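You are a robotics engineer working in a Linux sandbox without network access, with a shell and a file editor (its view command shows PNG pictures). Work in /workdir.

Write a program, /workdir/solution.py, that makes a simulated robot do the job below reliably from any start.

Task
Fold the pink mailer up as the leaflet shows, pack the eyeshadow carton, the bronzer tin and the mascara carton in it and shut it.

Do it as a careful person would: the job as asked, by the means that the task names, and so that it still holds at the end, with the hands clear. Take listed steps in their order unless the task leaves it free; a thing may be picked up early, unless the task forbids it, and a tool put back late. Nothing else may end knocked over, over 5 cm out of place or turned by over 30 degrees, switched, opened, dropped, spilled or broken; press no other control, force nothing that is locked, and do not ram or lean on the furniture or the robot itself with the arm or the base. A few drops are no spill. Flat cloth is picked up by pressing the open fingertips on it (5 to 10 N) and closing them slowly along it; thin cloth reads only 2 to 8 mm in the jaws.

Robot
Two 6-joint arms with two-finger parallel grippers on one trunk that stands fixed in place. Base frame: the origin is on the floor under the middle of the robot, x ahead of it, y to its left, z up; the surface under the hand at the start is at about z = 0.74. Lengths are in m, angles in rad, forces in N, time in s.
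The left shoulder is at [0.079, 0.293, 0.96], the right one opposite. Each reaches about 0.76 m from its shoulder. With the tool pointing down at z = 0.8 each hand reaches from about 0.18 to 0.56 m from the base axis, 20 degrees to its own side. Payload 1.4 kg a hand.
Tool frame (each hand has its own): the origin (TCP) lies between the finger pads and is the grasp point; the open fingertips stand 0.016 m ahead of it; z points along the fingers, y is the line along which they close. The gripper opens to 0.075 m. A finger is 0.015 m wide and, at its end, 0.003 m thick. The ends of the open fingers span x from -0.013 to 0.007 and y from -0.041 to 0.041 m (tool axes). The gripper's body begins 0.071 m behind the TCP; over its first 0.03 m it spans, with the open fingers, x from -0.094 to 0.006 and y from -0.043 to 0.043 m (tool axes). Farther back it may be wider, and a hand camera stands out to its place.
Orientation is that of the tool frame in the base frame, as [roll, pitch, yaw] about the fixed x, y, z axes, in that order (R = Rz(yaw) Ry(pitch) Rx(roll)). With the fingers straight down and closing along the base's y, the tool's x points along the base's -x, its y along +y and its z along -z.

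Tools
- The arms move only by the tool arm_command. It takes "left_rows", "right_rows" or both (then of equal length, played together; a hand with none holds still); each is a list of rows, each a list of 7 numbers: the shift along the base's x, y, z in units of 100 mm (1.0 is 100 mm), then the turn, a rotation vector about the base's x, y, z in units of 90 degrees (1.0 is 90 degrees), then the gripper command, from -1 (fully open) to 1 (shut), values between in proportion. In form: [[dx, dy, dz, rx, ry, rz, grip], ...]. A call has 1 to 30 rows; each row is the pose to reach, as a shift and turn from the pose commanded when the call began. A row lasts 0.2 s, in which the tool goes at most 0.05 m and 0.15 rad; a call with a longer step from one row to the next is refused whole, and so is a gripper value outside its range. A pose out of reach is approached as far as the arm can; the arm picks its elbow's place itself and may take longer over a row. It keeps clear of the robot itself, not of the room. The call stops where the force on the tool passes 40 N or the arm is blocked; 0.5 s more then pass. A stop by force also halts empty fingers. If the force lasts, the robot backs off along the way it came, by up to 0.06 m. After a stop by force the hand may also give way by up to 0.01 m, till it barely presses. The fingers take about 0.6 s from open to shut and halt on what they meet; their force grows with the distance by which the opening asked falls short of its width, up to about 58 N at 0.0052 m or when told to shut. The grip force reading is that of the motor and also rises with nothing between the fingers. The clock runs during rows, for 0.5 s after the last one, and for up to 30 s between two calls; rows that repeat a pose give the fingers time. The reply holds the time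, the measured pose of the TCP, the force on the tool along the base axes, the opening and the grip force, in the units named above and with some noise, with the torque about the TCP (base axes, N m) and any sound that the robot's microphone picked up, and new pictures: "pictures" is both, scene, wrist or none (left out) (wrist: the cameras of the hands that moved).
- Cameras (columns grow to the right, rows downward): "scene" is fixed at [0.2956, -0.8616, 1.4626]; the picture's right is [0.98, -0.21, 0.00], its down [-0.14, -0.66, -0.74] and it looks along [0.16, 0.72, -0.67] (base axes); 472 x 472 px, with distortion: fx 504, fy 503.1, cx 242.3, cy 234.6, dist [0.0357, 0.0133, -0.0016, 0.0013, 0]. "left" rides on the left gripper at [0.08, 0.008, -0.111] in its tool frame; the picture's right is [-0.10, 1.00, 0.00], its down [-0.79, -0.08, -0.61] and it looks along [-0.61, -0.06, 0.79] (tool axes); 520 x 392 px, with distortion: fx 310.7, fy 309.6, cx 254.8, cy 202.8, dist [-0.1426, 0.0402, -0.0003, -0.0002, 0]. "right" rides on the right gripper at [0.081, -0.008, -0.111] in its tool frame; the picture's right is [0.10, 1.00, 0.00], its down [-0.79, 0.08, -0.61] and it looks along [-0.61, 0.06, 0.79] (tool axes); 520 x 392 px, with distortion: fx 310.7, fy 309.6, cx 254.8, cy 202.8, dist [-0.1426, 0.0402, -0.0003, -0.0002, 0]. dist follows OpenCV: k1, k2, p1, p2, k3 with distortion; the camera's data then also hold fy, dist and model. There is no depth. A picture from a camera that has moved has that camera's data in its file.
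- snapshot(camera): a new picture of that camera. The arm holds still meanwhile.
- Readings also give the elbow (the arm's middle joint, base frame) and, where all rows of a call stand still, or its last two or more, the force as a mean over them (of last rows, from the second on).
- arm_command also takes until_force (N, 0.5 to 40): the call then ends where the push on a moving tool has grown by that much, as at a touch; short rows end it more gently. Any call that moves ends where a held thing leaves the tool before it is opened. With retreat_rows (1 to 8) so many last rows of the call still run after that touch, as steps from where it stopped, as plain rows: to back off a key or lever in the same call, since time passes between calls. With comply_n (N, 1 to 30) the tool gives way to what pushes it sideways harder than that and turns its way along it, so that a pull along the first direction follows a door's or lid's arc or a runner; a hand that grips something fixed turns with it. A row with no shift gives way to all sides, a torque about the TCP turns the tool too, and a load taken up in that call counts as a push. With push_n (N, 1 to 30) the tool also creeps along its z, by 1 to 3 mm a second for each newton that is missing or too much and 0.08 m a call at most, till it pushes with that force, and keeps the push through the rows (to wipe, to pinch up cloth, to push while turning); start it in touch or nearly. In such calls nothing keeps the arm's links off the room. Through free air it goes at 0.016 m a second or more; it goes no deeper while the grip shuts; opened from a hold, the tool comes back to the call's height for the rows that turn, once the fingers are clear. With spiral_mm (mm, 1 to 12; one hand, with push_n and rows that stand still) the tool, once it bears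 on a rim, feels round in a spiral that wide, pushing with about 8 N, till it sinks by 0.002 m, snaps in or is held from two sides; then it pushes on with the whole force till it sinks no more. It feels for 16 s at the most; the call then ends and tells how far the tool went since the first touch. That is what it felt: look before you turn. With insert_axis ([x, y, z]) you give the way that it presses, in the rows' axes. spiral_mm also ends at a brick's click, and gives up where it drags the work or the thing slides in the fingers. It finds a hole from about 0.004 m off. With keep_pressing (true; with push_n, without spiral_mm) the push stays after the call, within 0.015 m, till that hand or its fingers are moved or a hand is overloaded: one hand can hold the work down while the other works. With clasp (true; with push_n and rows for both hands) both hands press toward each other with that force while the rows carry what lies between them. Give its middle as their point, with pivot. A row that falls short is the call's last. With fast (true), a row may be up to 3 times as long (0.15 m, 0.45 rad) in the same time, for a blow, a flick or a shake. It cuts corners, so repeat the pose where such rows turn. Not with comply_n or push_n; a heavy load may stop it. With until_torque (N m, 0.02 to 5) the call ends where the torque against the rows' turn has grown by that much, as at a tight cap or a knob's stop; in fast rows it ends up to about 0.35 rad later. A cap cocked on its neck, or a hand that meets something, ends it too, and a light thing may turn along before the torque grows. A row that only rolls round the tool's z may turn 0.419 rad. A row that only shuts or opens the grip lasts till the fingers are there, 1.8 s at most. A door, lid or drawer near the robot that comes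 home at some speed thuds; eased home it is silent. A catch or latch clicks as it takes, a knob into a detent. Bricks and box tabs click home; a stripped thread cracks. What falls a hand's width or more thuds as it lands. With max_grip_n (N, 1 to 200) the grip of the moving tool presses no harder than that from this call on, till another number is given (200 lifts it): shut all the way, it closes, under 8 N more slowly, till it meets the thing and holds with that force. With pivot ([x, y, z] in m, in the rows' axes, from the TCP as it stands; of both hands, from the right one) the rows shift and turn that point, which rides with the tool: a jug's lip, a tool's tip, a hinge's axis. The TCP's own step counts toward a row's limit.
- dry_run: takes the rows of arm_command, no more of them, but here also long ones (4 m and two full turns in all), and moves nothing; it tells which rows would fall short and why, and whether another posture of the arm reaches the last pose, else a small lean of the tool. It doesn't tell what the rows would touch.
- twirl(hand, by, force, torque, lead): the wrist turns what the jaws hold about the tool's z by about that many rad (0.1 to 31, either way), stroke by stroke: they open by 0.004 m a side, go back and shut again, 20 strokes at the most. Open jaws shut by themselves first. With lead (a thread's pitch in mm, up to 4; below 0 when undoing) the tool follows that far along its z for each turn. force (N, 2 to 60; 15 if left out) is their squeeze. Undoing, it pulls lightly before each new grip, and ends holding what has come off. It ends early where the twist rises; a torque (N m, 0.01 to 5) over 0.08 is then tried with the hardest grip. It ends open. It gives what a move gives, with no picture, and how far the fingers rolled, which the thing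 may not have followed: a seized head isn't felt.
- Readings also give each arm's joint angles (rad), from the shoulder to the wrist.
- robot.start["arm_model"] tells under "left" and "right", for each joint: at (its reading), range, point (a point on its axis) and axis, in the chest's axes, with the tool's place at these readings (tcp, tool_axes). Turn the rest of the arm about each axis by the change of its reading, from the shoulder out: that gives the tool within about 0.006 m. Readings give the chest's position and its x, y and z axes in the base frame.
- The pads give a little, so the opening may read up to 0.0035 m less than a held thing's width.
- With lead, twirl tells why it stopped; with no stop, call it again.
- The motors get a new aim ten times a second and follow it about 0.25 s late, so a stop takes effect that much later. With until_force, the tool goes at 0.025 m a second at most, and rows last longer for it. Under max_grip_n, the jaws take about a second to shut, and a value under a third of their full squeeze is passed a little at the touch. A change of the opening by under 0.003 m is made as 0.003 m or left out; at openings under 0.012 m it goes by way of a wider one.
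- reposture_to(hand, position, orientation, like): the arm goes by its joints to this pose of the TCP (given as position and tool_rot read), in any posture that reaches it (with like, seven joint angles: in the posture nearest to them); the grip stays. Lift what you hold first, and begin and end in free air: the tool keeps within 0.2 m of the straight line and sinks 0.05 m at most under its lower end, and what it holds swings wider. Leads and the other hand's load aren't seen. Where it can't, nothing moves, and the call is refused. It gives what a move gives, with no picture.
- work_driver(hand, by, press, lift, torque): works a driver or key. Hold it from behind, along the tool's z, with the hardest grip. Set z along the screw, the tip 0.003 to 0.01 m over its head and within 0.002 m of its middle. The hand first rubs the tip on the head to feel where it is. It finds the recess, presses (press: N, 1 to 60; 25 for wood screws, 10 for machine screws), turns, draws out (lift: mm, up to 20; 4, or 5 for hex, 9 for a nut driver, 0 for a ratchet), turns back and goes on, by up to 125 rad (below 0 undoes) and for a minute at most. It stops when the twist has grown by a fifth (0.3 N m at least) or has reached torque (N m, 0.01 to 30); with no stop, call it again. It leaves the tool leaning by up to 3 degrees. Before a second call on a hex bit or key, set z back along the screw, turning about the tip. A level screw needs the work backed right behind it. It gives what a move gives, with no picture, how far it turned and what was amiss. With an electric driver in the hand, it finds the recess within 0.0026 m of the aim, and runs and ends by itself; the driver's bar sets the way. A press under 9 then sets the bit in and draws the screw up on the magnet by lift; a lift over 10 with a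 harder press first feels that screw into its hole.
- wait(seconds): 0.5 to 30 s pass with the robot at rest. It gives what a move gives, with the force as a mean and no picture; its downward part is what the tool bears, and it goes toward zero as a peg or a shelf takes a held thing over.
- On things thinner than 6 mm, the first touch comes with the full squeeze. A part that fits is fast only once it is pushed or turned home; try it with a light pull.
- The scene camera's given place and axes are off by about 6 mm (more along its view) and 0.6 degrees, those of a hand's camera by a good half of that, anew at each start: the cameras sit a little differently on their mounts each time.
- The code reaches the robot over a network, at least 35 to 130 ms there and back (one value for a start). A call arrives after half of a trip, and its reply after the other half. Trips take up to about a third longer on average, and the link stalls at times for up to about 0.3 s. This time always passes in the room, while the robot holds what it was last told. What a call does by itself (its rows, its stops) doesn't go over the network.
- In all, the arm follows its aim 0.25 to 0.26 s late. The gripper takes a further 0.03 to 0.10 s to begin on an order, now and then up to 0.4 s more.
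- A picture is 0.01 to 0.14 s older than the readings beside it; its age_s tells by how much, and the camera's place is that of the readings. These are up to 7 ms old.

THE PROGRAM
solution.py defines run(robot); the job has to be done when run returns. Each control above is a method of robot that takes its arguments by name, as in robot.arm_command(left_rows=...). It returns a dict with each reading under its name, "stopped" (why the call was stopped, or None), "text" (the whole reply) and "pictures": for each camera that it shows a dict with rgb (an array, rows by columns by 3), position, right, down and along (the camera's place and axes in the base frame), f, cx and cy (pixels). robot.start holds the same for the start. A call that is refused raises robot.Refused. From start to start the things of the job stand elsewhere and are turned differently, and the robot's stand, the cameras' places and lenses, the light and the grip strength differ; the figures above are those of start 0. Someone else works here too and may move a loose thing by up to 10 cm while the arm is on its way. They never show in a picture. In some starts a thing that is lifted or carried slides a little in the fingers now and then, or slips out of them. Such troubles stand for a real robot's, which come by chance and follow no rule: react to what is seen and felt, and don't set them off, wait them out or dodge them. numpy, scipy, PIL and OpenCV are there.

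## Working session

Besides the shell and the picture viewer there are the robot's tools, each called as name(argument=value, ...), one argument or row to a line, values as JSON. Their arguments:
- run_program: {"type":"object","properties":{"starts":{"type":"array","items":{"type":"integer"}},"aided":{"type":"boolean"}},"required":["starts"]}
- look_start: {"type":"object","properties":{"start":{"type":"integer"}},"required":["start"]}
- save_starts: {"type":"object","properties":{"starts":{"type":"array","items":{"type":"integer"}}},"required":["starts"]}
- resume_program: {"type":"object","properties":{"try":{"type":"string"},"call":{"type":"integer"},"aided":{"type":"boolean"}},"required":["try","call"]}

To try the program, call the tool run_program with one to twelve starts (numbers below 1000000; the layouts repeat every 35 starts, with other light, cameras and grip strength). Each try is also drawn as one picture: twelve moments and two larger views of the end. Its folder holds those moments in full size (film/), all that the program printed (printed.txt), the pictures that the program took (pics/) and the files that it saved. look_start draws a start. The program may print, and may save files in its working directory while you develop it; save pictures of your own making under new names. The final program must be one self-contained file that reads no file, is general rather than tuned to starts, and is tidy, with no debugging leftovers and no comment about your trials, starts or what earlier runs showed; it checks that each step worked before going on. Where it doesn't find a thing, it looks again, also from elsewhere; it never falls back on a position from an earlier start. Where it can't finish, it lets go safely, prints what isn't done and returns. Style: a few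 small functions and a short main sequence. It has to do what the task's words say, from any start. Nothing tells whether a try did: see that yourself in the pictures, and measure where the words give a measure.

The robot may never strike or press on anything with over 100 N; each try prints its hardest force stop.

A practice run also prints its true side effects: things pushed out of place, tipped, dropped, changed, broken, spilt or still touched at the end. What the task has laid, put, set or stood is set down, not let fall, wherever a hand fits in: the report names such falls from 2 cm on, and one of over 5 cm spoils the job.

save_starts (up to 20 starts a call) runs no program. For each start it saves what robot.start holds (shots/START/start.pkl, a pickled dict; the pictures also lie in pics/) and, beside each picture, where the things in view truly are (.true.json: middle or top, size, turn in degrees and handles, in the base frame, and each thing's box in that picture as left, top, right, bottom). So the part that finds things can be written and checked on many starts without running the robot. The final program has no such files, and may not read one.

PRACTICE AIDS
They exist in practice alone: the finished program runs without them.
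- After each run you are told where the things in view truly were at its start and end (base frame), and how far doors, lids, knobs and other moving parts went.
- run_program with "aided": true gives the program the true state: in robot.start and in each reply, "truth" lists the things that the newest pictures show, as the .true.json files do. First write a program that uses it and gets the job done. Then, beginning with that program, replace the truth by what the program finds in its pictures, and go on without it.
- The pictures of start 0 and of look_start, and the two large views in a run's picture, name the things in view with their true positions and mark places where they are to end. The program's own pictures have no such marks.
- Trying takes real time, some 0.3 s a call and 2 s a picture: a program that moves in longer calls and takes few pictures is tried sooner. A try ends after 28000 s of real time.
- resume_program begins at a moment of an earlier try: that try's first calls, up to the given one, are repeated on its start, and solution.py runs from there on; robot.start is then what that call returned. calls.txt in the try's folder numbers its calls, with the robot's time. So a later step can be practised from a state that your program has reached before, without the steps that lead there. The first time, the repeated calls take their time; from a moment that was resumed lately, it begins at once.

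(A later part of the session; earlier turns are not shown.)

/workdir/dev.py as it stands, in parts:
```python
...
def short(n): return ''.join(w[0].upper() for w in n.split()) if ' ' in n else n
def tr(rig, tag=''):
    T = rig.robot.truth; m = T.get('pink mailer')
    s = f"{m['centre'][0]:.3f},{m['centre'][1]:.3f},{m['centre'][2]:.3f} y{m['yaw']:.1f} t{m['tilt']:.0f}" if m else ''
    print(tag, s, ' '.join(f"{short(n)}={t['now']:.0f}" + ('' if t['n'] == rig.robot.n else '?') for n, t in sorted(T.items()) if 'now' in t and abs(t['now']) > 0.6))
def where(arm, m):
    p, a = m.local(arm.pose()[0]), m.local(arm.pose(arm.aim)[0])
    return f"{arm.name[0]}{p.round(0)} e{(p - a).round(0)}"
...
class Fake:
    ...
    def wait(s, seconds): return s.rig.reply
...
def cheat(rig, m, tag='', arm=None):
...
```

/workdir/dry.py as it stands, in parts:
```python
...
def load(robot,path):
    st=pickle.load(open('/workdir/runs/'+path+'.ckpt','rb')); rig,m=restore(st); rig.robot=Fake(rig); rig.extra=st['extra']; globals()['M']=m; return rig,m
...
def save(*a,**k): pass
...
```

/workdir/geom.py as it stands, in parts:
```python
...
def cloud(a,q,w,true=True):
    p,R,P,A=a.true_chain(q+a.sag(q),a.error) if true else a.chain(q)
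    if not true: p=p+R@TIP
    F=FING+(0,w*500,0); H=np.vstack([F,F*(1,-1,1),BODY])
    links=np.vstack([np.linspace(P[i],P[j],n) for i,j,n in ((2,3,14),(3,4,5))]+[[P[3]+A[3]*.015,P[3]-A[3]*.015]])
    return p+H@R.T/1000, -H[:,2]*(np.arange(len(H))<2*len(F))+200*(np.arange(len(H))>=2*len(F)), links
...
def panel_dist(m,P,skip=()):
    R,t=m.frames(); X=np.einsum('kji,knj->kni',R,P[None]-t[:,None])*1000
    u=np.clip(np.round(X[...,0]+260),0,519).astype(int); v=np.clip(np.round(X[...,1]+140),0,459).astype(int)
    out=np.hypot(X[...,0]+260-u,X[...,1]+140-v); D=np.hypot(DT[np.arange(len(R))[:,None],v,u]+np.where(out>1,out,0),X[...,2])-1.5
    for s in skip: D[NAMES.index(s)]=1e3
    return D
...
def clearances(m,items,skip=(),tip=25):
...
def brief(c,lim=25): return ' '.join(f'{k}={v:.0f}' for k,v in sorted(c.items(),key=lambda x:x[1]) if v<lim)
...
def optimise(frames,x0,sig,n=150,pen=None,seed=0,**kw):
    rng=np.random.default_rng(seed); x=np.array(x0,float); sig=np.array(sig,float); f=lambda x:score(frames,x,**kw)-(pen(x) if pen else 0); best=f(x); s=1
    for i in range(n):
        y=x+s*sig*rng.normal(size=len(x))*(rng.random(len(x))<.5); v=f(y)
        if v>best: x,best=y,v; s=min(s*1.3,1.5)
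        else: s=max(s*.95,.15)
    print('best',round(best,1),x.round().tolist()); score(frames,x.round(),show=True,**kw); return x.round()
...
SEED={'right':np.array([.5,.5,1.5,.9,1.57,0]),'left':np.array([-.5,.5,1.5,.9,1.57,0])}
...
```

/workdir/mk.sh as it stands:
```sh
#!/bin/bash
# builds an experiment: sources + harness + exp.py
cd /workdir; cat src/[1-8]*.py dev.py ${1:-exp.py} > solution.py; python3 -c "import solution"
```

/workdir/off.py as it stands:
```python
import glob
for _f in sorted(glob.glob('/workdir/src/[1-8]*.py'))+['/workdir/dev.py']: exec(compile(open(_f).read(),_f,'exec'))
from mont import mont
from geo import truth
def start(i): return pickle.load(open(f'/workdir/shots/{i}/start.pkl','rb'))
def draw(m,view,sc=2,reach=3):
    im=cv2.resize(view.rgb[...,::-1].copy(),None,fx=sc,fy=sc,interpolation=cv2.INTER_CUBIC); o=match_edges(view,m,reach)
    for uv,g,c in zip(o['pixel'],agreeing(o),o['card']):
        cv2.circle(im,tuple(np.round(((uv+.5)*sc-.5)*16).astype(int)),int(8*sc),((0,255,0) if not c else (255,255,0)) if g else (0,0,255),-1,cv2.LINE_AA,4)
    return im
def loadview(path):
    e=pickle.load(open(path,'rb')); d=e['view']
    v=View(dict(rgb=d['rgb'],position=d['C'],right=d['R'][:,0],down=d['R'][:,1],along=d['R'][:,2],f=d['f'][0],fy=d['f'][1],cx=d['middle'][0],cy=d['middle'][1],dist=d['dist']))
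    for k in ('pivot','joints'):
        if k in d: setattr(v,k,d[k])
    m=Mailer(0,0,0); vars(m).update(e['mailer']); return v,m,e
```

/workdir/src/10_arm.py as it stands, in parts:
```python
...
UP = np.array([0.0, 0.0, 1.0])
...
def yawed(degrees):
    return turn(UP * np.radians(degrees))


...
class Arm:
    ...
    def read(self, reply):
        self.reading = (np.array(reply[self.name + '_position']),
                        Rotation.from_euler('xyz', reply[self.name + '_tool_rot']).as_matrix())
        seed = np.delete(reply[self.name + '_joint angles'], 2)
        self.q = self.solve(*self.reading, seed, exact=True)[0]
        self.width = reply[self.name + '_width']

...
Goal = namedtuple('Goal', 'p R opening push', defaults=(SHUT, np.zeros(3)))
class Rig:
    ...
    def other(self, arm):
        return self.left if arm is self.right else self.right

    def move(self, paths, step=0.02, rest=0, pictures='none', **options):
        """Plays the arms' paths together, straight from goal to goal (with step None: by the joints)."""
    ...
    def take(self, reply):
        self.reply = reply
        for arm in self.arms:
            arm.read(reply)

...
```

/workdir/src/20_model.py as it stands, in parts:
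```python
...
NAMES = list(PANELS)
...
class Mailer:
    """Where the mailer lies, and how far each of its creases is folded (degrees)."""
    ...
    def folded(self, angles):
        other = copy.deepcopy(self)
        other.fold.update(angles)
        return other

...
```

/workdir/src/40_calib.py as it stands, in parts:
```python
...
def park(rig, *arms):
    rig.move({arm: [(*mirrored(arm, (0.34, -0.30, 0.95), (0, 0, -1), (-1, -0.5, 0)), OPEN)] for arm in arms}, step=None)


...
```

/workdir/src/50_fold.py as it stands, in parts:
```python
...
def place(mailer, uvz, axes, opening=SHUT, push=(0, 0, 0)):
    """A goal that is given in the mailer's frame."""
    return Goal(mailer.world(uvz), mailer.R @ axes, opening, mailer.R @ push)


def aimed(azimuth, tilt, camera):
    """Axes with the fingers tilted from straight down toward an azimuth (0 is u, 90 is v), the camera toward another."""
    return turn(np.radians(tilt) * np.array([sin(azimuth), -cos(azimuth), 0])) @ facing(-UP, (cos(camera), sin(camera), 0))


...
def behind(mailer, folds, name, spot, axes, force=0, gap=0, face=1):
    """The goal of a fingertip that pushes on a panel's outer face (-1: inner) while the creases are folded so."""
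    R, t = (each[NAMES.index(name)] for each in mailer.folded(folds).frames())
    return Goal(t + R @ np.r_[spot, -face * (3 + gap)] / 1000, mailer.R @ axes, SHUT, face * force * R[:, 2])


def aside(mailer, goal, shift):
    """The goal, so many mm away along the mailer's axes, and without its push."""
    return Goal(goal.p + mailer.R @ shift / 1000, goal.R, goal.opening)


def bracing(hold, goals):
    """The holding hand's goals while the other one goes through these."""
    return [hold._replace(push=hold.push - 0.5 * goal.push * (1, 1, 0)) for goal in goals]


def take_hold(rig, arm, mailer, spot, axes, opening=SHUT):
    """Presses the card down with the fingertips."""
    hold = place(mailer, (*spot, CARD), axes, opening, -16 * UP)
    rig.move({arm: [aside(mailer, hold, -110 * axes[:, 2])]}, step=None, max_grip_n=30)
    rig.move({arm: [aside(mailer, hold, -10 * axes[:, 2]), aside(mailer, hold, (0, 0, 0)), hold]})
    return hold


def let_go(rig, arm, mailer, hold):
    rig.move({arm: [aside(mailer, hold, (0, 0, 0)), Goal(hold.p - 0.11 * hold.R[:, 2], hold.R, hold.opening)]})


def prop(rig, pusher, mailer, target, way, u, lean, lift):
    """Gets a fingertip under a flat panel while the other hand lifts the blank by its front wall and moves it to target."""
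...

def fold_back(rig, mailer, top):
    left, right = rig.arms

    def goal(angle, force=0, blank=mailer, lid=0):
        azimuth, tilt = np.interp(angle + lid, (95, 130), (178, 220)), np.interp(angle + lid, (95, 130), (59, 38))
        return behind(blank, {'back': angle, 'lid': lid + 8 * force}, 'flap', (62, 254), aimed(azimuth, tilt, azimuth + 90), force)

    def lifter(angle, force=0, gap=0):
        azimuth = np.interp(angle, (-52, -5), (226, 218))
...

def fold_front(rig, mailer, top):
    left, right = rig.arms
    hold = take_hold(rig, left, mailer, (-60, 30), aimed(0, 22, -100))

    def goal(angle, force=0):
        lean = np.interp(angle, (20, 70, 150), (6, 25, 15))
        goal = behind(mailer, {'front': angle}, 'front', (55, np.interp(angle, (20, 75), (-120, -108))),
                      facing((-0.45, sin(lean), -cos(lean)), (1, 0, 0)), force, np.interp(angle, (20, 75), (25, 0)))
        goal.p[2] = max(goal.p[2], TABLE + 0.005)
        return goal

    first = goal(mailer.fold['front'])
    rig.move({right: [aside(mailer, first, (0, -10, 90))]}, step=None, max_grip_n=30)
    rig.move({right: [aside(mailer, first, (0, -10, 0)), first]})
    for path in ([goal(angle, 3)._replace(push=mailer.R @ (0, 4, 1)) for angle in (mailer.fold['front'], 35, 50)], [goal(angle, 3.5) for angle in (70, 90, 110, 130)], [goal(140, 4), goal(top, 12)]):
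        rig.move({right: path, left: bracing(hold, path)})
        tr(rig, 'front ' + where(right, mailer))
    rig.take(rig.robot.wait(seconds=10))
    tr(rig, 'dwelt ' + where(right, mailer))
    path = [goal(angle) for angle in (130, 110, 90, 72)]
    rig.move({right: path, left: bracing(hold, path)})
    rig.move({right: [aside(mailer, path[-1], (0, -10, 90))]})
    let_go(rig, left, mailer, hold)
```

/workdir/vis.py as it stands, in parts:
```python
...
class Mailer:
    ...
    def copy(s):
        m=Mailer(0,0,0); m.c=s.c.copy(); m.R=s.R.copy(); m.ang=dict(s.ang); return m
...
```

resume_program(
  try="027_start19",
  call=65,
  aided=true,
)

```text
start 19: the program ran to its end; ended at 268 s after 29 calls; force stops 0; side effects: gift right inner is still touched; picture: runs/036_start19/film.png
truly, at the start (base frame, m): pink mailer middle [0.379, -0.035, 0.741], turned -87.0 degrees; eyeshadow carton middle [0.289, 0.272, 0.748], turned 73.0 degrees; pink mailer inside top [0.383, -0.035, 0.743], turned -87.0 degrees; bronzer tin middle [0.4, 0.297, 0.748], turned -75.0 degrees; mascara carton middle [0.331, -0.357, 0.749], turned -54.0 degrees; pink mailer right front ear middle [0.295, -0.16, 0.741], turned to -0.0 degrees (shut 90.0, open 0.0); pink mailer left front ear middle [0.283, 0.08, 0.741], turned to -0.0 degrees (shut 90.0, open 0.0); pink mailer left wall top middle [0.37, 0.137, 0.741], turned to 0.0 degrees (shut 90.0, open 0.0); pink mailer left outer wall middle [0.372, 0.099, 0.741], turned to -0.0 degrees (shut 90.0, open 0.0); pink mailer left inner wall middle [0.368, 0.176, 0.741], turned to 0.0 degrees (shut 90.0, open 0.0); pink mailer right outer wall middle [0.386, -0.169, 0.741], turned to -0.0 degrees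 (shut 90.0, open 0.0); pink mailer front wall middle [0.288, -0.04, 0.741], turned to 0.0 degrees (shut 90.0, open 0.0); pink mailer right wall top middle [0.388, -0.208, 0.741], turned to 0.0 degrees (shut 90.0, open 0.0); pink mailer right inner wall middle [0.39, -0.246, 0.741], turned to 0.0 degrees (shut 90.0, open 0.0); pink mailer left back ear middle [0.464, 0.089, 0.741], turned to 0.0 degrees (shut 90.0, open 0.0); pink mailer right back ear middle [0.476, -0.15, 0.741], turned to 0.0 degrees (shut 90.0, open 0.0)
truly, at the end (base frame, m): pink mailer middle [0.238, 0.076, 0.77], turned -98.0 degrees; eyeshadow carton middle [0.255, 0.297, 0.748], turned 65.0 degrees; pink mailer inside top [0.242, 0.075, 0.769], turned -98.0 degrees; bronzer tin middle [0.4, 0.297, 0.748], turned -75.0 degrees; mascara carton middle [0.331, -0.357, 0.749], turned -54.0 degrees; pink mailer left inner wall middle [0.271, 0.284, 0.773], turned to 0.7 degrees (shut 90.0, open 0.0); pink mailer left front ear middle [0.218, 0.2, 0.83], turned to -8.5 degrees (shut 90.0, open 0.0); pink mailer left lid wing middle [0.409, 0.165, 0.807], turned to 0.0 degrees (shut 90.0, open 0.0); pink mailer left wall top middle [0.264, 0.247, 0.771], turned to 1.3 degrees (shut 90.0, open 0.0); pink mailer left outer wall middle [0.258, 0.208, 0.77], turned to 1.0 degrees (shut 90.0, open 0.0); pink mailer left back ear middle [0.333, 0.183, 0.76], turned to -0.6 degrees (shut 90.0, open 0.0); pink mailer right lid wing middle [0.377, -0.06, 0.805], turned to -5.4 degrees (shut 90.0, open 0.0); pink mailer lid middle [0.393, 0.053, 0.807], turned to -0.7 degrees (shut 90.0, open 0.0); pink mailer front wall middle [0.204, 0.081, 0.83], turned to 85.9 degrees (shut 90.0, open 0.0); pink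 mailer right inner wall middle [0.206, -0.133, 0.77], turned to -0.2 degrees (shut 90.0, open 0.0); pink mailer tuck flap middle [0.466, 0.042, 0.853], turned to 1.4 degrees (shut 90.0, open 0.0)
truly, parts that move: pink mailer right front ear turns from 90 (shut) to 0 (open) degrees: -0 at the start, -8.8 to 21 on the way, 7.9 at the end; pink mailer left front ear turns from 90 (shut) to 0 (open) degrees: -0 at the start, -8.8 to -0 on the way, -8.5 at the end; pink mailer left wall top turns from 90 (shut) to 0 (open) degrees: 0 at the start, -0.1 to 1.3 on the way, 1.3 at the end; pink mailer left outer wall turns from 90 (shut) to 0 (open) degrees: -0 at the start, -0 to 1 on the way, 1 at the end; pink mailer left inner wall turns from 90 (shut) to 0 (open) degrees: 0 at the start, -0.1 to 0.7 on the way, 0.7 at the end; pink mailer right outer wall turns from 90 (shut) to 0 (open) degrees: -0 at the start, -0.1 to 1.1 on the way, -0.1 at the end; pink mailer front wall turns from 90 (shut) to 0 (open) degrees: 0 at the start, 0 to 96.5 on the way, 85.9 at the end; pink mailer right wall top turns from 90 (shut) to 0 (open) degrees: 0 at the start, -0.4 to 0.2 on the way, -0.4 at the end
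== start 0.395,-0.035,0.741 y-84.0 t0 FW=86 LFE=-9 RFE=-9
pinched 2.7 l[ -3. -61.  44.] e[-3. -1. -3.] 0.394,-0.035,0.741 y-84.0 t0 FW=86 LFE=-9 RFE=-9
lifted l[ -3. -47. 169.] e[-3. -2. -3.][0.637, -0.079, 0.753] 0.397,-0.002,0.846 y-108.0 t21 FW=66 LFE=-9 RFE=-9
propped r[ 65. 254.   3.] e[ 3. -0. -1.] 0.385,0.004,0.743 y-107.0 t1 BW=1 FW=84 LFE=-9 RFE=-9
== propped 0.385,0.004,0.743 y-107.0 t1 BW=1 FW=84 LFE=-9 RFE=-9
132 r[ 63. -91. 130.] e[ 1.  1. -1.] 0.387,0.007,0.742 y-105.0 t0 BW=41? FW=84 LFE=-9 lid=8 RFE=-9
[ckpt over call 85 t=236]
pressed l[-62.  30.   5.] e[ -4.  16. -24.] 0.358,0.015,0.741 y-105.0 t0 BW=133 FW=84 LBE=-1 LFE=-9 lid=3 RBE=-1? RFE=-9
lid l[-63.  30.   1.] e[ -5.  16. -29.]r[ 59. -22. 159.] e[-1.  3. -0.] 0.223,0.080,0.757 y-99.0 t16 BW=57 FW=96? LFE=-9? lid=-1 RFE=9 RLW=-6 TF=1
left gone r[ 63. -85. 137.] e[ 1. -2. -1.] 0.238,0.076,0.770 y-98.0 t30 BW=61 FW=86 LFE=-9? lid=-1 RFE=8 RLW=-5 TF=1
== back 0.238,0.076,0.770 y-98.0 t30 BW=61? FW=86 LFE=-8 LIW=1 LOW=1 LWT=1 lid=-1 RFE=8? RLW=-5 TF=1
[ckpt back call 94 t=268]
```

```bash
cd /workdir && cat > exp.py <<'E'
def run(robot):
    rig, m = load(robot, '036_start19/over')
    left, right = rig.arms; mailer=m
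    cheat(rig,m,'start '+where(right,m))
    def presser(angle, force=0):
        axes = aimed(*(np.interp(angle, (130, 150), ends) for ends in ((-20, -47), (10, 22), (240, 212))))
        return behind(mailer, {'back': angle}, 'back', (-58, 112), axes)._replace(push=-force * UP)
    rig.move({left: [aside(mailer, presser(118), (0, 10, 40)), presser(118)]}, pictures='both'); tr(rig,where(left,m))
    for a,f in ((128,0),(134,1),(138,3),(141,6),(144,10),(148,14),(150,16)):
        rig.move({left: [presser(a,f)]}, pictures='both'); tr(rig,f'{a} {f} '+where(left,m))
E
./mk.sh
```

```text
(no output)
```

resume_program(
  try="036_start19",
  call=85,
  aided=true,
)

```text
start 19: the program ran to its end; ended at 245 s after 9 calls; force stops 0; side effects: gift back is still touched; gift lid is still touched; gift flap is still touched; picture: runs/037_start19/film.png
truly, at the start (base frame, m): pink mailer middle [0.379, -0.035, 0.741], turned -87.0 degrees; eyeshadow carton middle [0.289, 0.272, 0.748], turned 73.0 degrees; pink mailer inside top [0.383, -0.035, 0.743], turned -87.0 degrees; bronzer tin middle [0.4, 0.297, 0.748], turned -75.0 degrees; mascara carton middle [0.331, -0.357, 0.749], turned -54.0 degrees; pink mailer right front ear middle [0.295, -0.16, 0.741], turned to -0.0 degrees (shut 90.0, open 0.0); pink mailer left front ear middle [0.283, 0.08, 0.741], turned to -0.0 degrees (shut 90.0, open 0.0); pink mailer left wall top middle [0.37, 0.137, 0.741], turned to 0.0 degrees (shut 90.0, open 0.0); pink mailer left outer wall middle [0.372, 0.099, 0.741], turned to -0.0 degrees (shut 90.0, open 0.0); pink mailer left inner wall middle [0.368, 0.176, 0.741], turned to 0.0 degrees (shut 90.0, open 0.0); pink mailer right outer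 wall middle [0.386, -0.169, 0.741], turned to -0.0 degrees (shut 90.0, open 0.0); pink mailer front wall middle [0.288, -0.04, 0.741], turned to 0.0 degrees (shut 90.0, open 0.0); pink mailer right wall top middle [0.388, -0.208, 0.741], turned to 0.0 degrees (shut 90.0, open 0.0); pink mailer right inner wall middle [0.39, -0.246, 0.741], turned to 0.0 degrees (shut 90.0, open 0.0); pink mailer left back ear middle [0.464, 0.089, 0.741], turned to 0.0 degrees (shut 90.0, open 0.0); pink mailer right back ear middle [0.476, -0.15, 0.741], turned to 0.0 degrees (shut 90.0, open 0.0)
truly, at the end (base frame, m): pink mailer middle [0.356, 0.016, 0.741], turned -104.0 degrees; eyeshadow carton middle [0.289, 0.272, 0.748], turned 73.0 degrees; pink mailer inside top [0.36, 0.015, 0.743], turned -104.0 degrees; bronzer tin middle [0.4, 0.297, 0.748], turned -75.0 degrees; mascara carton middle [0.331, -0.357, 0.749], turned -54.0 degrees; pink mailer left back ear middle [0.417, 0.125, 0.767], turned to -0.9 degrees (shut 90.0, open 0.0); pink mailer back wall middle [0.387, 0.008, 0.768], turned to 133.0 degrees (shut 90.0, open 0.0); pink mailer right lid wing middle [0.299, -0.087, 0.832], turned to 0.0 degrees (shut 90.0, open 0.0); pink mailer tuck flap middle [0.265, 0.038, 0.892], turned to 0.1 degrees (shut 90.0, open 0.0); pink mailer lid middle [0.326, 0.023, 0.832], turned to 2.7 degrees (shut 90.0, open 0.0); pink mailer left outer wall middle [0.388, 0.146, 0.742], turned to 0.0 degrees (shut 90.0, open 0.0); pink mailer right front ear middle [0.266, -0.085, 0.775], turned to -8.7 degrees (shut 90.0, open 0.0); pink mailer left wall top middle [0.397, 0.184, 0.742], turned to 0.0 degrees (shut 90.0, open 0.0); pink mailer left lid wing middle [0.353, 0.133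, 0.831], turned to 0.0 degrees (shut 90.0, open 0.0); pink mailer front wall middle [0.298, 0.03, 0.777], turned to 83.9 degrees (shut 90.0, open 0.0); pink mailer left front ear middle [0.323, 0.147, 0.775], turned to -8.7 degrees (shut 90.0, open 0.0)
truly, parts that move: pink mailer right front ear turns from 90 (shut) to 0 (open) degrees: -0 at the start, -8.8 to -0 on the way, -8.7 at the end; pink mailer left front ear turns from 90 (shut) to 0 (open) degrees: -0 at the start, -8.8 to -0 on the way, -8.7 at the end; pink mailer left wall top turns from 90 (shut) to 0 (open) degrees: 0 at the start, -0.1 to 0.1 on the way, 0 at the end; pink mailer left outer wall turns from 90 (shut) to 0 (open) degrees: -0 at the start, -0 to 0.2 on the way, 0 at the end; pink mailer left inner wall turns from 90 (shut) to 0 (open) degrees: 0 at the start, -0.1 to 0 on the way, -0.1 at the end; pink mailer right outer wall turns from 90 (shut) to 0 (open) degrees: -0 at the start, -0 to -0 on the way, 0 at the end; pink mailer front wall turns from 90 (shut) to 0 (open) degrees: 0 at the start, 0 to 85.8 on the way, 83.9 at the end; pink mailer right wall top turns from 90 (shut) to 0 (open) degrees: 0 at the start, 0 to 0 on the way, 0 at the end
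== start r[ 64. -94. 130.] e[ 2. -2. -1.] 0.384,0.007,0.757 y-105.0 t15 BW=128? FW=84 LBE=-1 LFE=-9? lid=6 RBE=-1 RFE=-9
l[-58.  32.  50.] e[ 0. -1. -2.] 0.381,0.008,0.755 y-105.0 t13 BW=129 FW=84 LBE=-1 LFE=-9 lid=6 RBE=-1? RFE=-9
128 0 l[-58.  27.  47.] e[0. 2. 0.] 0.377,0.010,0.753 y-104.0 t11 BW=130 FW=84 LBE=-1 LFE=-9 lid=5 RBE=-1? RFE=-9
134 1 l[-59.  19.  41.] e[-1. -1. -2.] 0.370,0.013,0.749 y-103.0 t8 BW=130 FW=84 LBE=-1 LFE=-9 lid=5 RBE=-1? RFE=-9
138 3 l[-60.  16.  33.] e[-2. -1. -8.] 0.363,0.015,0.745 y-103.0 t4 BW=131 FW=84 LBE=-1 LFE=-9 lid=5 RBE=-1? RFE=-9
141 6 l[-62.  16.  22.] e[ -4.   0. -17.] 0.356,0.016,0.742 y-104.0 t0 BW=132 FW=84 LBE=-1 LFE=-9 lid=5 RBE=-1? RFE=-9
144 10 l[-63.  19.  17.] e[ -5.   5. -20.] 0.356,0.016,0.741 y-104.0 t0 BW=133 FW=84 LBE=-1 LFE=-9 lid=3 RBE=-1? RFE=-9
148 14 l[-63.  26.  10.] e[ -3.  14. -23.] 0.356,0.016,0.741 y-104.0 t0 BW=133 FW=84 LBE=-1 LFE=-9 lid=3 RBE=-1? RFE=-9
150 16 l[-63.  29.   6.] e[ -5.  19. -26.] 0.356,0.016,0.741 y-104.0 t0 BW=133 FW=84 LBE=-1 LFE=-9 lid=3 RBE=-1 RFE=-9?
```

```bash
cd /workdir
cat > tmp/o1.py <<'E'
exec(open('/workdir/geom.py').read())
def mk(ths,F):
  def fr(m0,x):
    m0.R=yawed(-107)
    for th in ths:
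        m=m0.folded({'back':th,'front':86})
        g=behind(m,{},'back',(x[3],113),aimed(x[0],x[1],x[0]+x[2]))._replace(push=m.R@[0,-.26*F,-F])
        yield m,[(RA,g),(LA,place(m,(-205,0,3),aimed(0,0,-90),.06,-16*UP))]
  return fr
optimise(mk((132,148),15),[215,35,90,62],[10,4,15,8],n=80,xcs=(.365,.385),tip=20,pen=lambda x:max(0,x[1]-33)+max(0,x[3]-70))
optimise(mk((110,),0),[210,48,90,62],[10,4,15,8],n=80,xcs=(.365,.385),tip=20,pen=lambda x:max(0,x[3]-70))
optimise(mk((80,92),0),[200,58,90,62],[10,4,15,8],n=80,xcs=(.365,.385),tip=20,pen=lambda x:max(0,x[3]-75))
E
python3 tmp/o1.py
```

```text
best 6.6 [250.0, 32.0, 43.0, 38.0]
   0.365 l:LW=13
   0.365 l:LBE=21
   0.385 l:LW=13
   0.385 l:LBE=21
best 1.7 [233.0, 45.0, 64.0, 67.0]
   0.365 l:LW=6 r:lid=18
   0.385 l:LW=6 r:lid=18
best -1.2 [216.0, 72.0, 80.0, 48.0]
   0.365 r:lid=8 l:LW=9
   0.365 l:LW=10 r:lid=12
   0.385 r:lid=8 l:LW=9 r:lim=16
   0.385 l:LW=10 r:lid=12
```

```bash
cd /workdir && python3 - <<'E'
s=open('src/50_fold.py').read()
a=s.index("def fold_back("); b=s.index("def fold_front(")
s=s[:a]+'''def between(x, table):
    """The row of a table at x, which is looked up in its first column."""
    table = np.array(table, float)
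    return np.array([np.interp(x, table[:, 0], column) for column in table.T[1:]])


def fold_back(rig, mailer, top):
    left, right = rig.arms

    def on_flap(angle, force=0, blank=mailer):
        axes = aimed(*between(angle, ((95, 178, 59, 268), (130, 225, 38, 310))))
        return behind(blank, {'back': angle, 'lid': 7 * force}, 'flap', (62, 254), axes, force)

    def on_wall(angle, force=0, v=113):
        axes = aimed(*between(angle, ((85, 216, 66, 296), (110, 233, 45, 297), (132, 243, 32, 297))))
        return behind(mailer, {'back': angle}, 'back', (62, v), axes)._replace(push=mailer.R @ (0, -0.27 * force, -force))

    target = Mailer(0.375, 0, -108)
    first = on_flap(1.5, 0, target)
    prop(rig, right, mailer, target, [aside(target, first, shift) for shift in ((60, 0, 70), (50, 0, 0), (0, 0, 0))], 0, 0, (0, 16, 125))
    cheat(rig, mailer, 'propped')
    hold = take_hold(rig, left, mailer, (-5, -16), aimed(49, 23, 266))
    path = [on_flap(angle, 1.4) for angle in (10, 25, 40, 55, 68, 80)] + [on_flap(60), on_flap(40)]
    rig.move({right: path, left: bracing(hold, path)})
    let_go(rig, left, mailer, hold)
    cheat(rig, mailer, 'half')
    hold = take_hold(rig, left, mailer, (-210, 0), aimed(0, 0, -90), 0.055)
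    path = [on_flap(angle, 1.1) for angle in (50, 70, 90, 105, 120, 132)]
    rig.move({right: path, left: bracing(hold, path)}, pictures='scene')
    tr(rig, '132 ' + where(right, mailer))
    save(rig, mailer, 'over')
    rig.move({right: [on_wall(136, 1.5, 190), on_wall(135, 2.5, 135), on_wall(135, 4)]}, pictures='scene')
    tr(rig, 'slid ' + where(right, mailer))
    rig.move({right: [on_wall(140, 9), on_wall(top, 15)]}, step=0.005, pictures='scene')
    tr(rig, 'pressed ' + where(right, mailer))
    rig.take(rig.robot.wait(seconds=10))
    cheat(rig, copy.deepcopy(mailer), 'dwelt ' + where(right, mailer))
    path = [on_wall(135, 2)] + [on_wall(angle) for angle in (120, 105, 90, 78)]
    rig.move({right: path + [aside(mailer, path[-1], (110, 40, 30))]})
    let_go(rig, left, mailer, hold)


'''+s[b:]
open('src/50_fold.py','w').write(s)
E
cat > exp.py <<'E'
def run(robot):
    rig, m = load(robot, '027_start19/front')
    L, R = rig.arms
    cheat(rig,m,'start')
    fold_back(rig,m,149)
    park(rig,L,R)
    cheat(rig,m,'back'); save(rig,m,'back')
E
./mk.sh && python3 dry.py 2>&1| uniq -c | cut -c1-150 | grep -v '^ *[0-9]* *\(File\|~\|\^\)'
```

```text
      1 prop:80 l:front=-0
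      1 prop:88 l:front=1
      1 fold_back:117 r:flap=-1
      1 let_go:66 r:flap=-0
      1 take_hold:60 r:flap=-0
      1 take_hold:61 r:flap=-0
      1 fold_back:122 r:flap=-1
      1 fold_back:132 r:lim=-203
      1 Traceback (most recent call last):
      1     exec(open('/workdir/'+(sys.argv[1] if len(sys.argv)>1 else 'exp.py')).read()); run(None); print('dry ok')
      1     rig.move({right: path + [aside(mailer, path[-1], (110, 40, 30))]})
      1     return _move(self,paths,**kw)
      1     for knots in zip(*(arm.way_to(goal, count) for arm, goal in goals.items())):
      1     for knots in zip(*(arm.way_to(goal, count) for arm, goal in goals.items())):
      1     out = _way(self, goal, count); p, R = self.pose(self.aim); e = np.linalg.norm(p - goal.p); an = np.degrees(np.linalg.norm(turn_of(R @ goal
      1     raise Trouble(f"a pose is out of the {self.name} arm's reach")
      1 Trouble: a pose is out of the right arm's reach
```

```bash
cd /workdir && sed -i 's/path + \[aside(mailer, path\[-1\], (110, 40, 30))\]})/path + [place(mailer, (175, 78, 60), aimed(195, 60, 285))]})/' src/50_fold.py && ./mk.sh && python3 dry.py 2>&1| uniq -c | cut -c1-150 | grep -v '^ *[0-9]* *\(File\|~\|\^\)' | tail -4
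```

```text
      1 take_hold:60 r:flap=-0
      1 take_hold:61 r:flap=-0
      1 fold_back:122 r:flap=-1
      1 dry ok
```

resume_program(
  try="027_start19",
  call=65,
  aided=true,
)

```text
start 19: the program ran to its end; ended at 256 s after 27 calls; force stops 0; side effects: none; picture: runs/038_start19/film.png
truly, at the start (base frame, m): pink mailer middle [0.379, -0.035, 0.741], turned -87.0 degrees; eyeshadow carton middle [0.289, 0.272, 0.748], turned 73.0 degrees; pink mailer inside top [0.383, -0.035, 0.743], turned -87.0 degrees; bronzer tin middle [0.4, 0.297, 0.748], turned -75.0 degrees; mascara carton middle [0.331, -0.357, 0.749], turned -54.0 degrees; pink mailer right front ear middle [0.295, -0.16, 0.741], turned to -0.0 degrees (shut 90.0, open 0.0); pink mailer left front ear middle [0.283, 0.08, 0.741], turned to -0.0 degrees (shut 90.0, open 0.0); pink mailer left wall top middle [0.37, 0.137, 0.741], turned to 0.0 degrees (shut 90.0, open 0.0); pink mailer left outer wall middle [0.372, 0.099, 0.741], turned to -0.0 degrees (shut 90.0, open 0.0); pink mailer left inner wall middle [0.368, 0.176, 0.741], turned to 0.0 degrees (shut 90.0, open 0.0); pink mailer right outer wall middle [0.386, -0.169, 0.741], turned to -0.0 degrees (shut 90.0, open 0.0); pink mailer front wall middle [0.288, -0.04, 0.741], turned to 0.0 degrees (shut 90.0, open 0.0); pink mailer right wall top middle [0.388, -0.208, 0.741], turned to 0.0 degrees (shut 90.0, open 0.0); pink mailer right inner wall middle [0.39, -0.246, 0.741], turned to 0.0 degrees (shut 90.0, open 0.0); pink mailer left back ear middle [0.464, 0.089, 0.741], turned to 0.0 degrees (shut 90.0, open 0.0); pink mailer right back ear middle [0.476, -0.15, 0.741], turned to 0.0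 degrees (shut 90.0, open 0.0)
truly, at the end (base frame, m): pink mailer middle [0.386, 0.006, 0.741], turned -105.0 degrees; eyeshadow carton middle [0.289, 0.272, 0.748], turned 73.0 degrees; pink mailer inside top [0.39, 0.005, 0.743], turned -105.0 degrees; bronzer tin middle [0.4, 0.297, 0.748], turned -75.0 degrees; mascara carton middle [0.331, -0.357, 0.749], turned -54.0 degrees; pink mailer right lid wing middle [0.413, -0.118, 0.867], turned to 0.0 degrees (shut 90.0, open 0.0); pink mailer right inner wall middle [0.332, -0.198, 0.742], turned to 0.1 degrees (shut 90.0, open 0.0); pink mailer left front ear middle [0.353, 0.139, 0.774], turned to -8.7 degrees (shut 90.0, open 0.0); pink mailer left lid wing middle [0.472, 0.101, 0.867], turned to 0.0 degrees (shut 90.0, open 0.0); pink mailer left inner wall middle [0.441, 0.21, 0.742], turned to 0.2 degrees (shut 90.0, open 0.0); pink mailer right wall top middle [0.342, -0.161, 0.742], turned to 0.1 degrees (shut 90.0, open 0.0); pink mailer right back ear middle [0.416, -0.125, 0.776], turned to -13.1 degrees (shut 90.0, open 0.0); pink mailer left wall top middle [0.431, 0.173, 0.742], turned to -0.2 degrees (shut 90.0, open 0.0); pink mailer right outer wall middle [0.352, -0.123, 0.742], turned to 0.0 degrees (shut 90.0, open 0.0); pink mailer left outer wall middle [0.421, 0.136, 0.742], turned to 0.0 degrees (shut 90.0, open 0.0); pink mailer right front ear middle [0.291, -0.092, 0.774], turned to -8.7 degrees (shut 90.0, open 0.0)
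truly, parts that move: pink mailer right front ear turns from 90 (shut) to 0 (open) degrees: -0 at the start, -8.8 to -0 on the way, -8.7 at the end; pink mailer left front ear turns from 90 (shut) to 0 (open) degrees: -0 at the start, -8.8 to -0 on the way, -8.7 at the end; pink mailer left wall top turns from 90 (shut) to 0 (open) degrees: 0 at the start, -0.2 to 0 on the way, -0.2 at the end; pink mailer left outer wall turns from 90 (shut) to 0 (open) degrees: -0 at the start, -0 to 0.2 on the way, 0 at the end; pink mailer left inner wall turns from 90 (shut) to 0 (open) degrees: 0 at the start, 0 to 0.2 on the way, 0.2 at the end; pink mailer right outer wall turns from 90 (shut) to 0 (open) degrees: -0 at the start, -0.1 to 0.2 on the way, 0 at the end; pink mailer front wall turns from 90 (shut) to 0 (open) degrees: 0 at the start, 0 to 85.8 on the way, 79.9 at the end; pink mailer right wall top turns from 90 (shut) to 0 (open) degrees: 0 at the start, 0 to 0.1 on the way, 0.1 at the end
== start 0.395,-0.035,0.741 y-84.0 t0 FW=86 LFE=-9 RFE=-9
pinched 2.7 l[ -3. -61.  44.] e[-3. -1. -3.] 0.394,-0.035,0.742 y-84.0 t0 FW=86 LFE=-9 RFE=-9
lifted l[ -3. -47. 168.] e[-3. -3. -3.][0.637, -0.079, 0.753] 0.396,-0.002,0.846 y-108.0 t21 FW=66 LFE=-9 RFE=-9
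propped r[ 65. 253.   3.] e[ 3. -1. -1.] 0.385,0.004,0.743 y-107.0 t1 BW=1 FW=84 LFE=-9 lid=1 RFE=-9
== propped 0.385,0.004,0.743 y-107.0 t1 BW=1 FW=84 LFE=-9 lid=1 RFE=-9
== half 0.387,0.006,0.742 y-105.0 t0 BW=41 FW=84 LFE=-9 lid=2 RFE=-9
132 r[ 62. -86. 137.] e[ 0. -1. -1.] 0.386,0.006,0.742 y-105.0 t0 BW=41? FW=84 LFE=-9 lid=7 RFE=-9
[ckpt over call 84 t=230]
slid r[66.  8. 49.] e[  4. -11.   6.] 0.386,0.006,0.741 y-105.0 t0 BW=137 FW=84 LBE=-3 LFE=-9? lid=2 RBE=-3 RFE=-9
pressed r[65.  2. 41.] e[ 3. -8.  8.] 0.386,0.006,0.741 y-105.0 t0 BW=144 FW=84 LBE=-3? LFE=-9 lid=2 RBE=-14 RFE=-9
== dwelt r[66. -2. 35.] e[  4. -12.   2.] 0.386,0.006,0.741 y-105.0 t0 BW=150 FW=80 LBE=-3? LFE=-9 RBE=-36 RFE=-9
== back 0.386,0.006,0.741 y-105.0 t0 BW=150? FW=80? LBE=-3? LFE=-9 RBE=-13 RFE=-9
[ckpt back call 92 t=256]
```

```bash
cd /workdir
cat > tmp/o1.py <<'E'
exec(open('/workdir/geom.py').read())
yaw=float(sys.argv[1])
def mk(ear,phis,F={}):
  sv=1 if ear=='back' else -1
  def fr(m0,x):
    m0.R=yawed(yaw)
    for ph in phis:
        m=m0.folded({'back':88,'front':88,f'right {ear} ear':ph,**F})
        g=behind(m,{},f'right {ear} ear',(135,sv*76),aimed(x[0],x[1],x[2]),1.6)
        yield m,[(RA,g),(LA,place(m,(-165,-8,3),aimed(0,0,180),.055,-16*UP))]
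  return fr
for ear,F,items in (('back',{},(((-15,15),(205,55,290)),((45,),(180,50,270)),((95,),(150,45,240)),((145,),(115,35,215)))),
                  ('front',{'right back ear':88},(((-15,15),(140,35,300)),((45,),(160,35,290)),((95,),(190,35,280)),((145,),(225,30,290))))):
  for phis,x0 in items:
    print(ear,phis,end=' '); optimise(mk(ear,phis,F),x0,[15,6,20],n=50,xcs=(.36,.385),tip=14,cap=12,pen=lambda x:.03*np.abs(x-x0).sum())
E
sed -i '1i import sys' tmp/o1.py; python3 tmp/o1.py -105 > tmp/a.txt & python3 tmp/o1.py -90 > tmp/b.txt; wait; grep -v '^ *0\.3[0-9]* *$' tmp/a.txt; echo; grep -v '^ *0\.3[0-9]* *$' tmp/b.txt
```

```text
back (-15, 15) best -13.0 [205.0, 62.0, 290.0]
   0.36 l:linkcard=-3 l:LFE=2 r:RBE=3
   0.36 l:linkcard=-3 l:LFE=2 r:RBE=7
   0.385 l:linkcard=-4 l:LFE=2 r:RBE=3
   0.385 l:linkcard=-4 l:LFE=2 r:RBE=7
back (45,) best -9.2 [180.0, 50.0, 270.0]
   0.36 l:linkcard=-3 l:LFE=2 r:RBE=5
   0.385 l:linkcard=-4 l:LFE=2 r:RBE=5
back (95,) best -9.0 [150.0, 45.0, 238.0]
   0.36 l:linkcard=-3 l:LFE=2 r:RBE=8
   0.385 l:linkcard=-4 l:LFE=2 r:RBE=8
back (145,) best -9.8 [115.0, 35.0, 203.0]
   0.36 l:linkcard=-3 l:LFE=2 r:front=6 r:lim=7
   0.385 l:linkcard=-4 l:LFE=2 r:front=6
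front (-15, 15) best -15.5 [195.0, 42.0, 298.0]
   0.36 l:linkcard=-3 r:RFE=0 l:LFE=2 r:plat=5
   0.36 l:linkcard=-3 r:RFE=1 l:LFE=2
   0.385 l:linkcard=-4 r:RFE=0 l:LFE=2
   0.385 l:linkcard=-4 r:RFE=1 l:LFE=2
front (45,) best -10.4 [166.0, 35.0, 290.0]
   0.36 l:linkcard=-3 r:RFE=0 l:LFE=2 r:plat=10
   0.385 l:linkcard=-4 r:RFE=0 l:LFE=2
front (95,) best -10.3 [159.0, 44.0, 279.0]
   0.36 l:linkcard=-3 l:LFE=2 r:RW=8
   0.385 l:linkcard=-4 l:LFE=2 r:RW=8
front (145,) best -12.2 [172.0, 44.0, 285.0]
   0.36 l:linkcard=-3 r:RFE=1 l:LFE=2
   0.385 l:linkcard=-4 r:RFE=1 l:LFE=2

back (-15, 15) best -11.8 [196.0, 62.0, 292.0]
   0.36 l:linkcard=-1 l:LFE=2 r:RBE=3
   0.36 l:linkcard=-1 l:LFE=2 r:RBE=5
   0.385 l:linkcard=-1 l:LFE=2 r:RBE=3
   0.385 l:linkcard=-1 l:LFE=2 r:RBE=5
back (45,) best -7.6 [181.0, 53.0, 270.0]
   0.36 l:linkcard=-1 l:LFE=2 r:RBE=6
   0.385 l:linkcard=-1 l:LFE=2 r:RBE=6
back (95,) best -7.4 [150.0, 45.0, 238.0]
   0.36 l:linkcard=-1 l:LFE=2 r:RBE=8
   0.385 l:linkcard=-1 l:LFE=2 r:RBE=8
back (145,) best -8.0 [116.0, 35.0, 202.0]
   0.36 l:linkcard=-1 l:LFE=2 r:front=6
   0.385 l:linkcard=-1 l:LFE=2 r:front=6
front (-15, 15) best -13.0 [143.0, 35.0, 300.0]
   0.36 r:RFE=-1 l:linkcard=-1 l:LFE=2 r:plat=2
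   0.36 r:RFE=-1 l:linkcard=-1 l:LFE=2
   0.385 l:linkcard=-1 r:RFE=-1 l:LFE=2
   0.385 r:RFE=-1 l:linkcard=-1 l:LFE=2
front (45,) best -8.6 [165.0, 61.0, 285.0]
   0.36 l:linkcard=-1 l:LFE=2 r:RFE=6
   0.385 l:linkcard=-1 l:LFE=2 r:RFE=6
front (95,) best -8.4 [182.0, 65.0, 274.0]
   0.36 l:linkcard=-1 l:LFE=2 r:RBE=10
   0.385 l:linkcard=-1 l:LFE=2 r:RBE=10
front (145,) best -11.0 [162.0, 30.0, 290.0]
   0.36 r:RFE=-1 l:linkcard=-1 l:LFE=2
   0.385 l:linkcard=-1 r:RFE=-1 l:LFE=2
```

```bash
cd /workdir && cat >> geom.py <<'E'
def opt2(fr,x0,sig,n=60,bonus={},pen=None,xcs=(.36,.385),tip=14,cap=14,seed=0):
    "like optimise, with a bonus for panels that are meant to be near"
    def f(x,show=False):
        tot=[]; txt={}
        for xc in xcs:
            for m,goals,*skip in fr(Mailer(xc,0,-90),x):
                qs=[SEED[a.name] for a,g in goals]
                c,qs=clearances(m,[(a,g,q) for (a,g),q in zip(goals,qs)],list(bonus)+list(skip[0] if skip else ()),tip)
                for b,w in bonus.items():
                    if w is None: continue
                    a,g=goals[0]; P,d,_=cloud(a,qs[0],Goal(*g).opening); c['*'+short(b)]=panel_dist(m,P[d>tip])[NAMES.index(b)].min()*2+w
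                tot+=list(c.values())
                for k,v in c.items(): txt[k]=min(v,txt.get(k,1e3))
        if show: return brief(txt,cap)
        tot=np.minimum(tot,cap+8); return -np.log(np.sum(np.exp(-(tot-tot.min())/4)))*4+tot.min()-(pen(x) if pen else 0)
    rng=np.random.default_rng(seed); x=np.array(x0,float); sig=np.array(sig,float); best=f(x); s=1
    for i in range(n):
        y=x+s*sig*rng.normal(size=len(x))*(rng.random(len(x))<.6); v=f(y)
        if v>best: x,best=y,v; s=min(s*1.3,1.5)
        else: s=max(s*.96,.2)
    x=x.round(); print([int(k) for k in x],f(x,True),flush=True); return x
E
cat > tmp/o1.py <<'E'
import sys
exec(open('/workdir/geom.py').read())
yaw=float(sys.argv[1])
def mk(ear,phis,F={}):
  sv=1 if ear=='back' else -1
  def fr(m0,x):
    m0.R=yawed(yaw)
    for ph in phis:
        m=m0.folded({'back':88,'front':88,f'right {ear} ear':ph,**F})
        yield m,[(RA,behind(m,{},f'right {ear} ear',(134,sv*(55+x[3])),aimed(x[0],x[1],x[2]),1.6))]
  return fr
for ear,F,items in (('back',{},(((-15,15),(205,60,290,30)),((45,),(180,50,270,30)),((95,),(150,45,240,30)),((142,),(115,33,215,30)))),
                  ('front',{'right back ear':88},(((-15,15),(135,55,260,30)),((45,),(150,50,270,30)),((95,),(170,50,275,30)),((142,),(185,50,285,35))))):
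  for phis,x0 in items:
    print(ear,phis,end=' '); opt2(mk(ear,phis,F),x0,[15,6,20,5],n=70,bonus={f'right {ear} ear':6},pen=lambda x:.03*np.abs(x-x0).sum()+max(0,x[3]-42)+max(0,22-x[3]))
E
python3 tmp/o1.py -105 > tmp/a.txt & python3 tmp/o1.py -90 > tmp/b.txt; wait; cat tmp/a.txt; echo; cat tmp/b.txt
```

```text
back (-15, 15) [197, 67, 291, 26] *RBE=13
back (45,) [190, 56, 270, 24] 
back (95,) [150, 52, 234, 24] 
back (142,) [98, 48, 253, 34] r:RFE=14
front (-15, 15) [156, 18, 212, 43] *RFE=8
front (45,) [162, 41, 220, 28] 
front (95,) [167, 49, 233, 30] 
front (142,) [177, 55, 238, 36] r:RBE=6

back (-15, 15) [193, 66, 293, 26] *RBE=10
back (45,) [190, 56, 270, 24] 
back (95,) [150, 52, 234, 24] 
back (142,) [98, 48, 253, 34] r:RFE=14
front (-15, 15) [135, 48, 260, 30] r:plat=-15 *RFE=8
front (45,) [151, 57, 267, 27] 
front (95,) [148, 63, 255, 30] 
front (142,) [166, 67, 259, 27] r:RBE=12 *RFE=12
```

```bash
cd /workdir && cat > src/55_sides.py <<'E'


def sided(arm, azimuth, tilt, camera):
    """`aimed`, as written for the right arm, for this arm."""
    return aimed(90 + arm.side * (azimuth - 90), tilt, 90 + arm.side * (camera - 90))


# how the fingers are aimed while an ear stands at an angle
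EAR_AIMS = {'back': ((10, 196, 66, 292), (45, 188, 56, 270), (95, 150, 52, 240), (142, 100, 47, 250)),
            'front': ((10, 150, 25, 215), (45, 160, 43, 228), (95, 165, 52, 238), (142, 175, 57, 242))}


def fold_ear(rig, arm, mailer, wall, hold, top):
    name, holder = f'{arm.name} {wall} ear', rig.other(arm)
    spot = (134 * arm.side, 84 if wall == 'back' else -88)

    def goal(angle, force=0, gap=0):
        return behind(mailer, {name: angle}, name, spot, sided(arm, *between(angle, EAR_AIMS[wall])), force, gap)

    first = goal(mailer.fold[name], 0, 12)
    clear = (45 * arm.side, 0, 25) if wall == 'back' else (10 * arm.side, 0, 65)
    rig.move({arm: [aside(mailer, first, clear)]}, step=None, max_grip_n=30)
    path = [first] + [goal(angle, 1.6) for angle in np.linspace(mailer.fold[name], top, 9)]
    rig.move({arm: path, holder: bracing(hold, path)}, pictures='wrist')
    tr(rig, name + ' ' + where(arm, mailer))
    rig.take(rig.robot.wait(seconds=8))
    path = [goal(angle) for angle in (125, 105, 85, 70)]
    rig.move({arm: path + [aside(mailer, path[-1], (60 * arm.side, 0, 50))], holder: bracing(hold, path)}, pictures='wrist')
    tr(rig, 'rest')


def fold_ears(rig, arm, mailer):
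    holder = rig.other(arm)
    hold = take_hold(rig, holder, mailer, (-180 * arm.side, 0), sided(arm, 0, 0, 180), 0.05)
    for wall in ('back', 'front'):
        fold_ear(rig, arm, mailer, wall, hold, 150)
        mailer.fold[f'{arm.name} {wall} ear'] = 88
    let_go(rig, holder, mailer, hold)
E
cat > exp.py <<'E'
def run(robot):
    rig, m = load(robot, '038_start19/back')
    L, R = rig.arms
    m.fold.update({'back':89,'left back ear':-13})
    for arm in (R,L):
        fold_ears(rig,arm,m)
        park(rig,L,R)
        cheat(rig,copy.deepcopy(m),'ears',arm); save(rig,m,'ears'+arm.name)
E
./mk.sh && python3 dry.py 2>&1| uniq -c | cut -c1-150 | grep -v '^ *[0-9]* *\(File\|~\|\^\)'
```

```text
      1 take_hold:61 l:linkcard=-9
      1 fold_ear:22 l:linkcard=-9
      1 fold_ear:24 l:linkcard=-9
      1 fold_ear:28 l:linkcard=-9
      1 fold_ear:22 l:linkcard=-9
      1 fold_ear:24 l:linkcard=-9 r:RFE=-0
      1 fold_ear:28 l:linkcard=-9
      1 let_go:66 l:linkcard=-9
      1 take_hold:61 r:linkcard=-3 r:RFE=2
      1 fold_ear:22 l:lim=-305 r:linkcard=-3 r:RFE=2
      1 Traceback (most recent call last):
      1     exec(open('/workdir/'+(sys.argv[1] if len(sys.argv)>1 else 'exp.py')).read()); run(None); print('dry ok')
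      1     fold_ear(rig, arm, mailer, wall, hold, 150)
      1     rig.move({arm: [aside(mailer, first, clear)]}, step=None, max_grip_n=30)
      1     return _move(self,paths,**kw)
      1     for knots in zip(*(arm.way_to(goal, count) for arm, goal in goals.items())):
      1     for knots in zip(*(arm.way_to(goal, count) for arm, goal in goals.items())):
      1     out = _way(self, goal, count); p, R = self.pose(self.aim); e = np.linalg.norm(p - goal.p); an = np.degrees(np.linalg.norm(turn_of(R @ goal
      1     raise Trouble(f"a pose is out of the {self.name} arm's reach")
      1 Trouble: a pose is out of the left arm's reach
```

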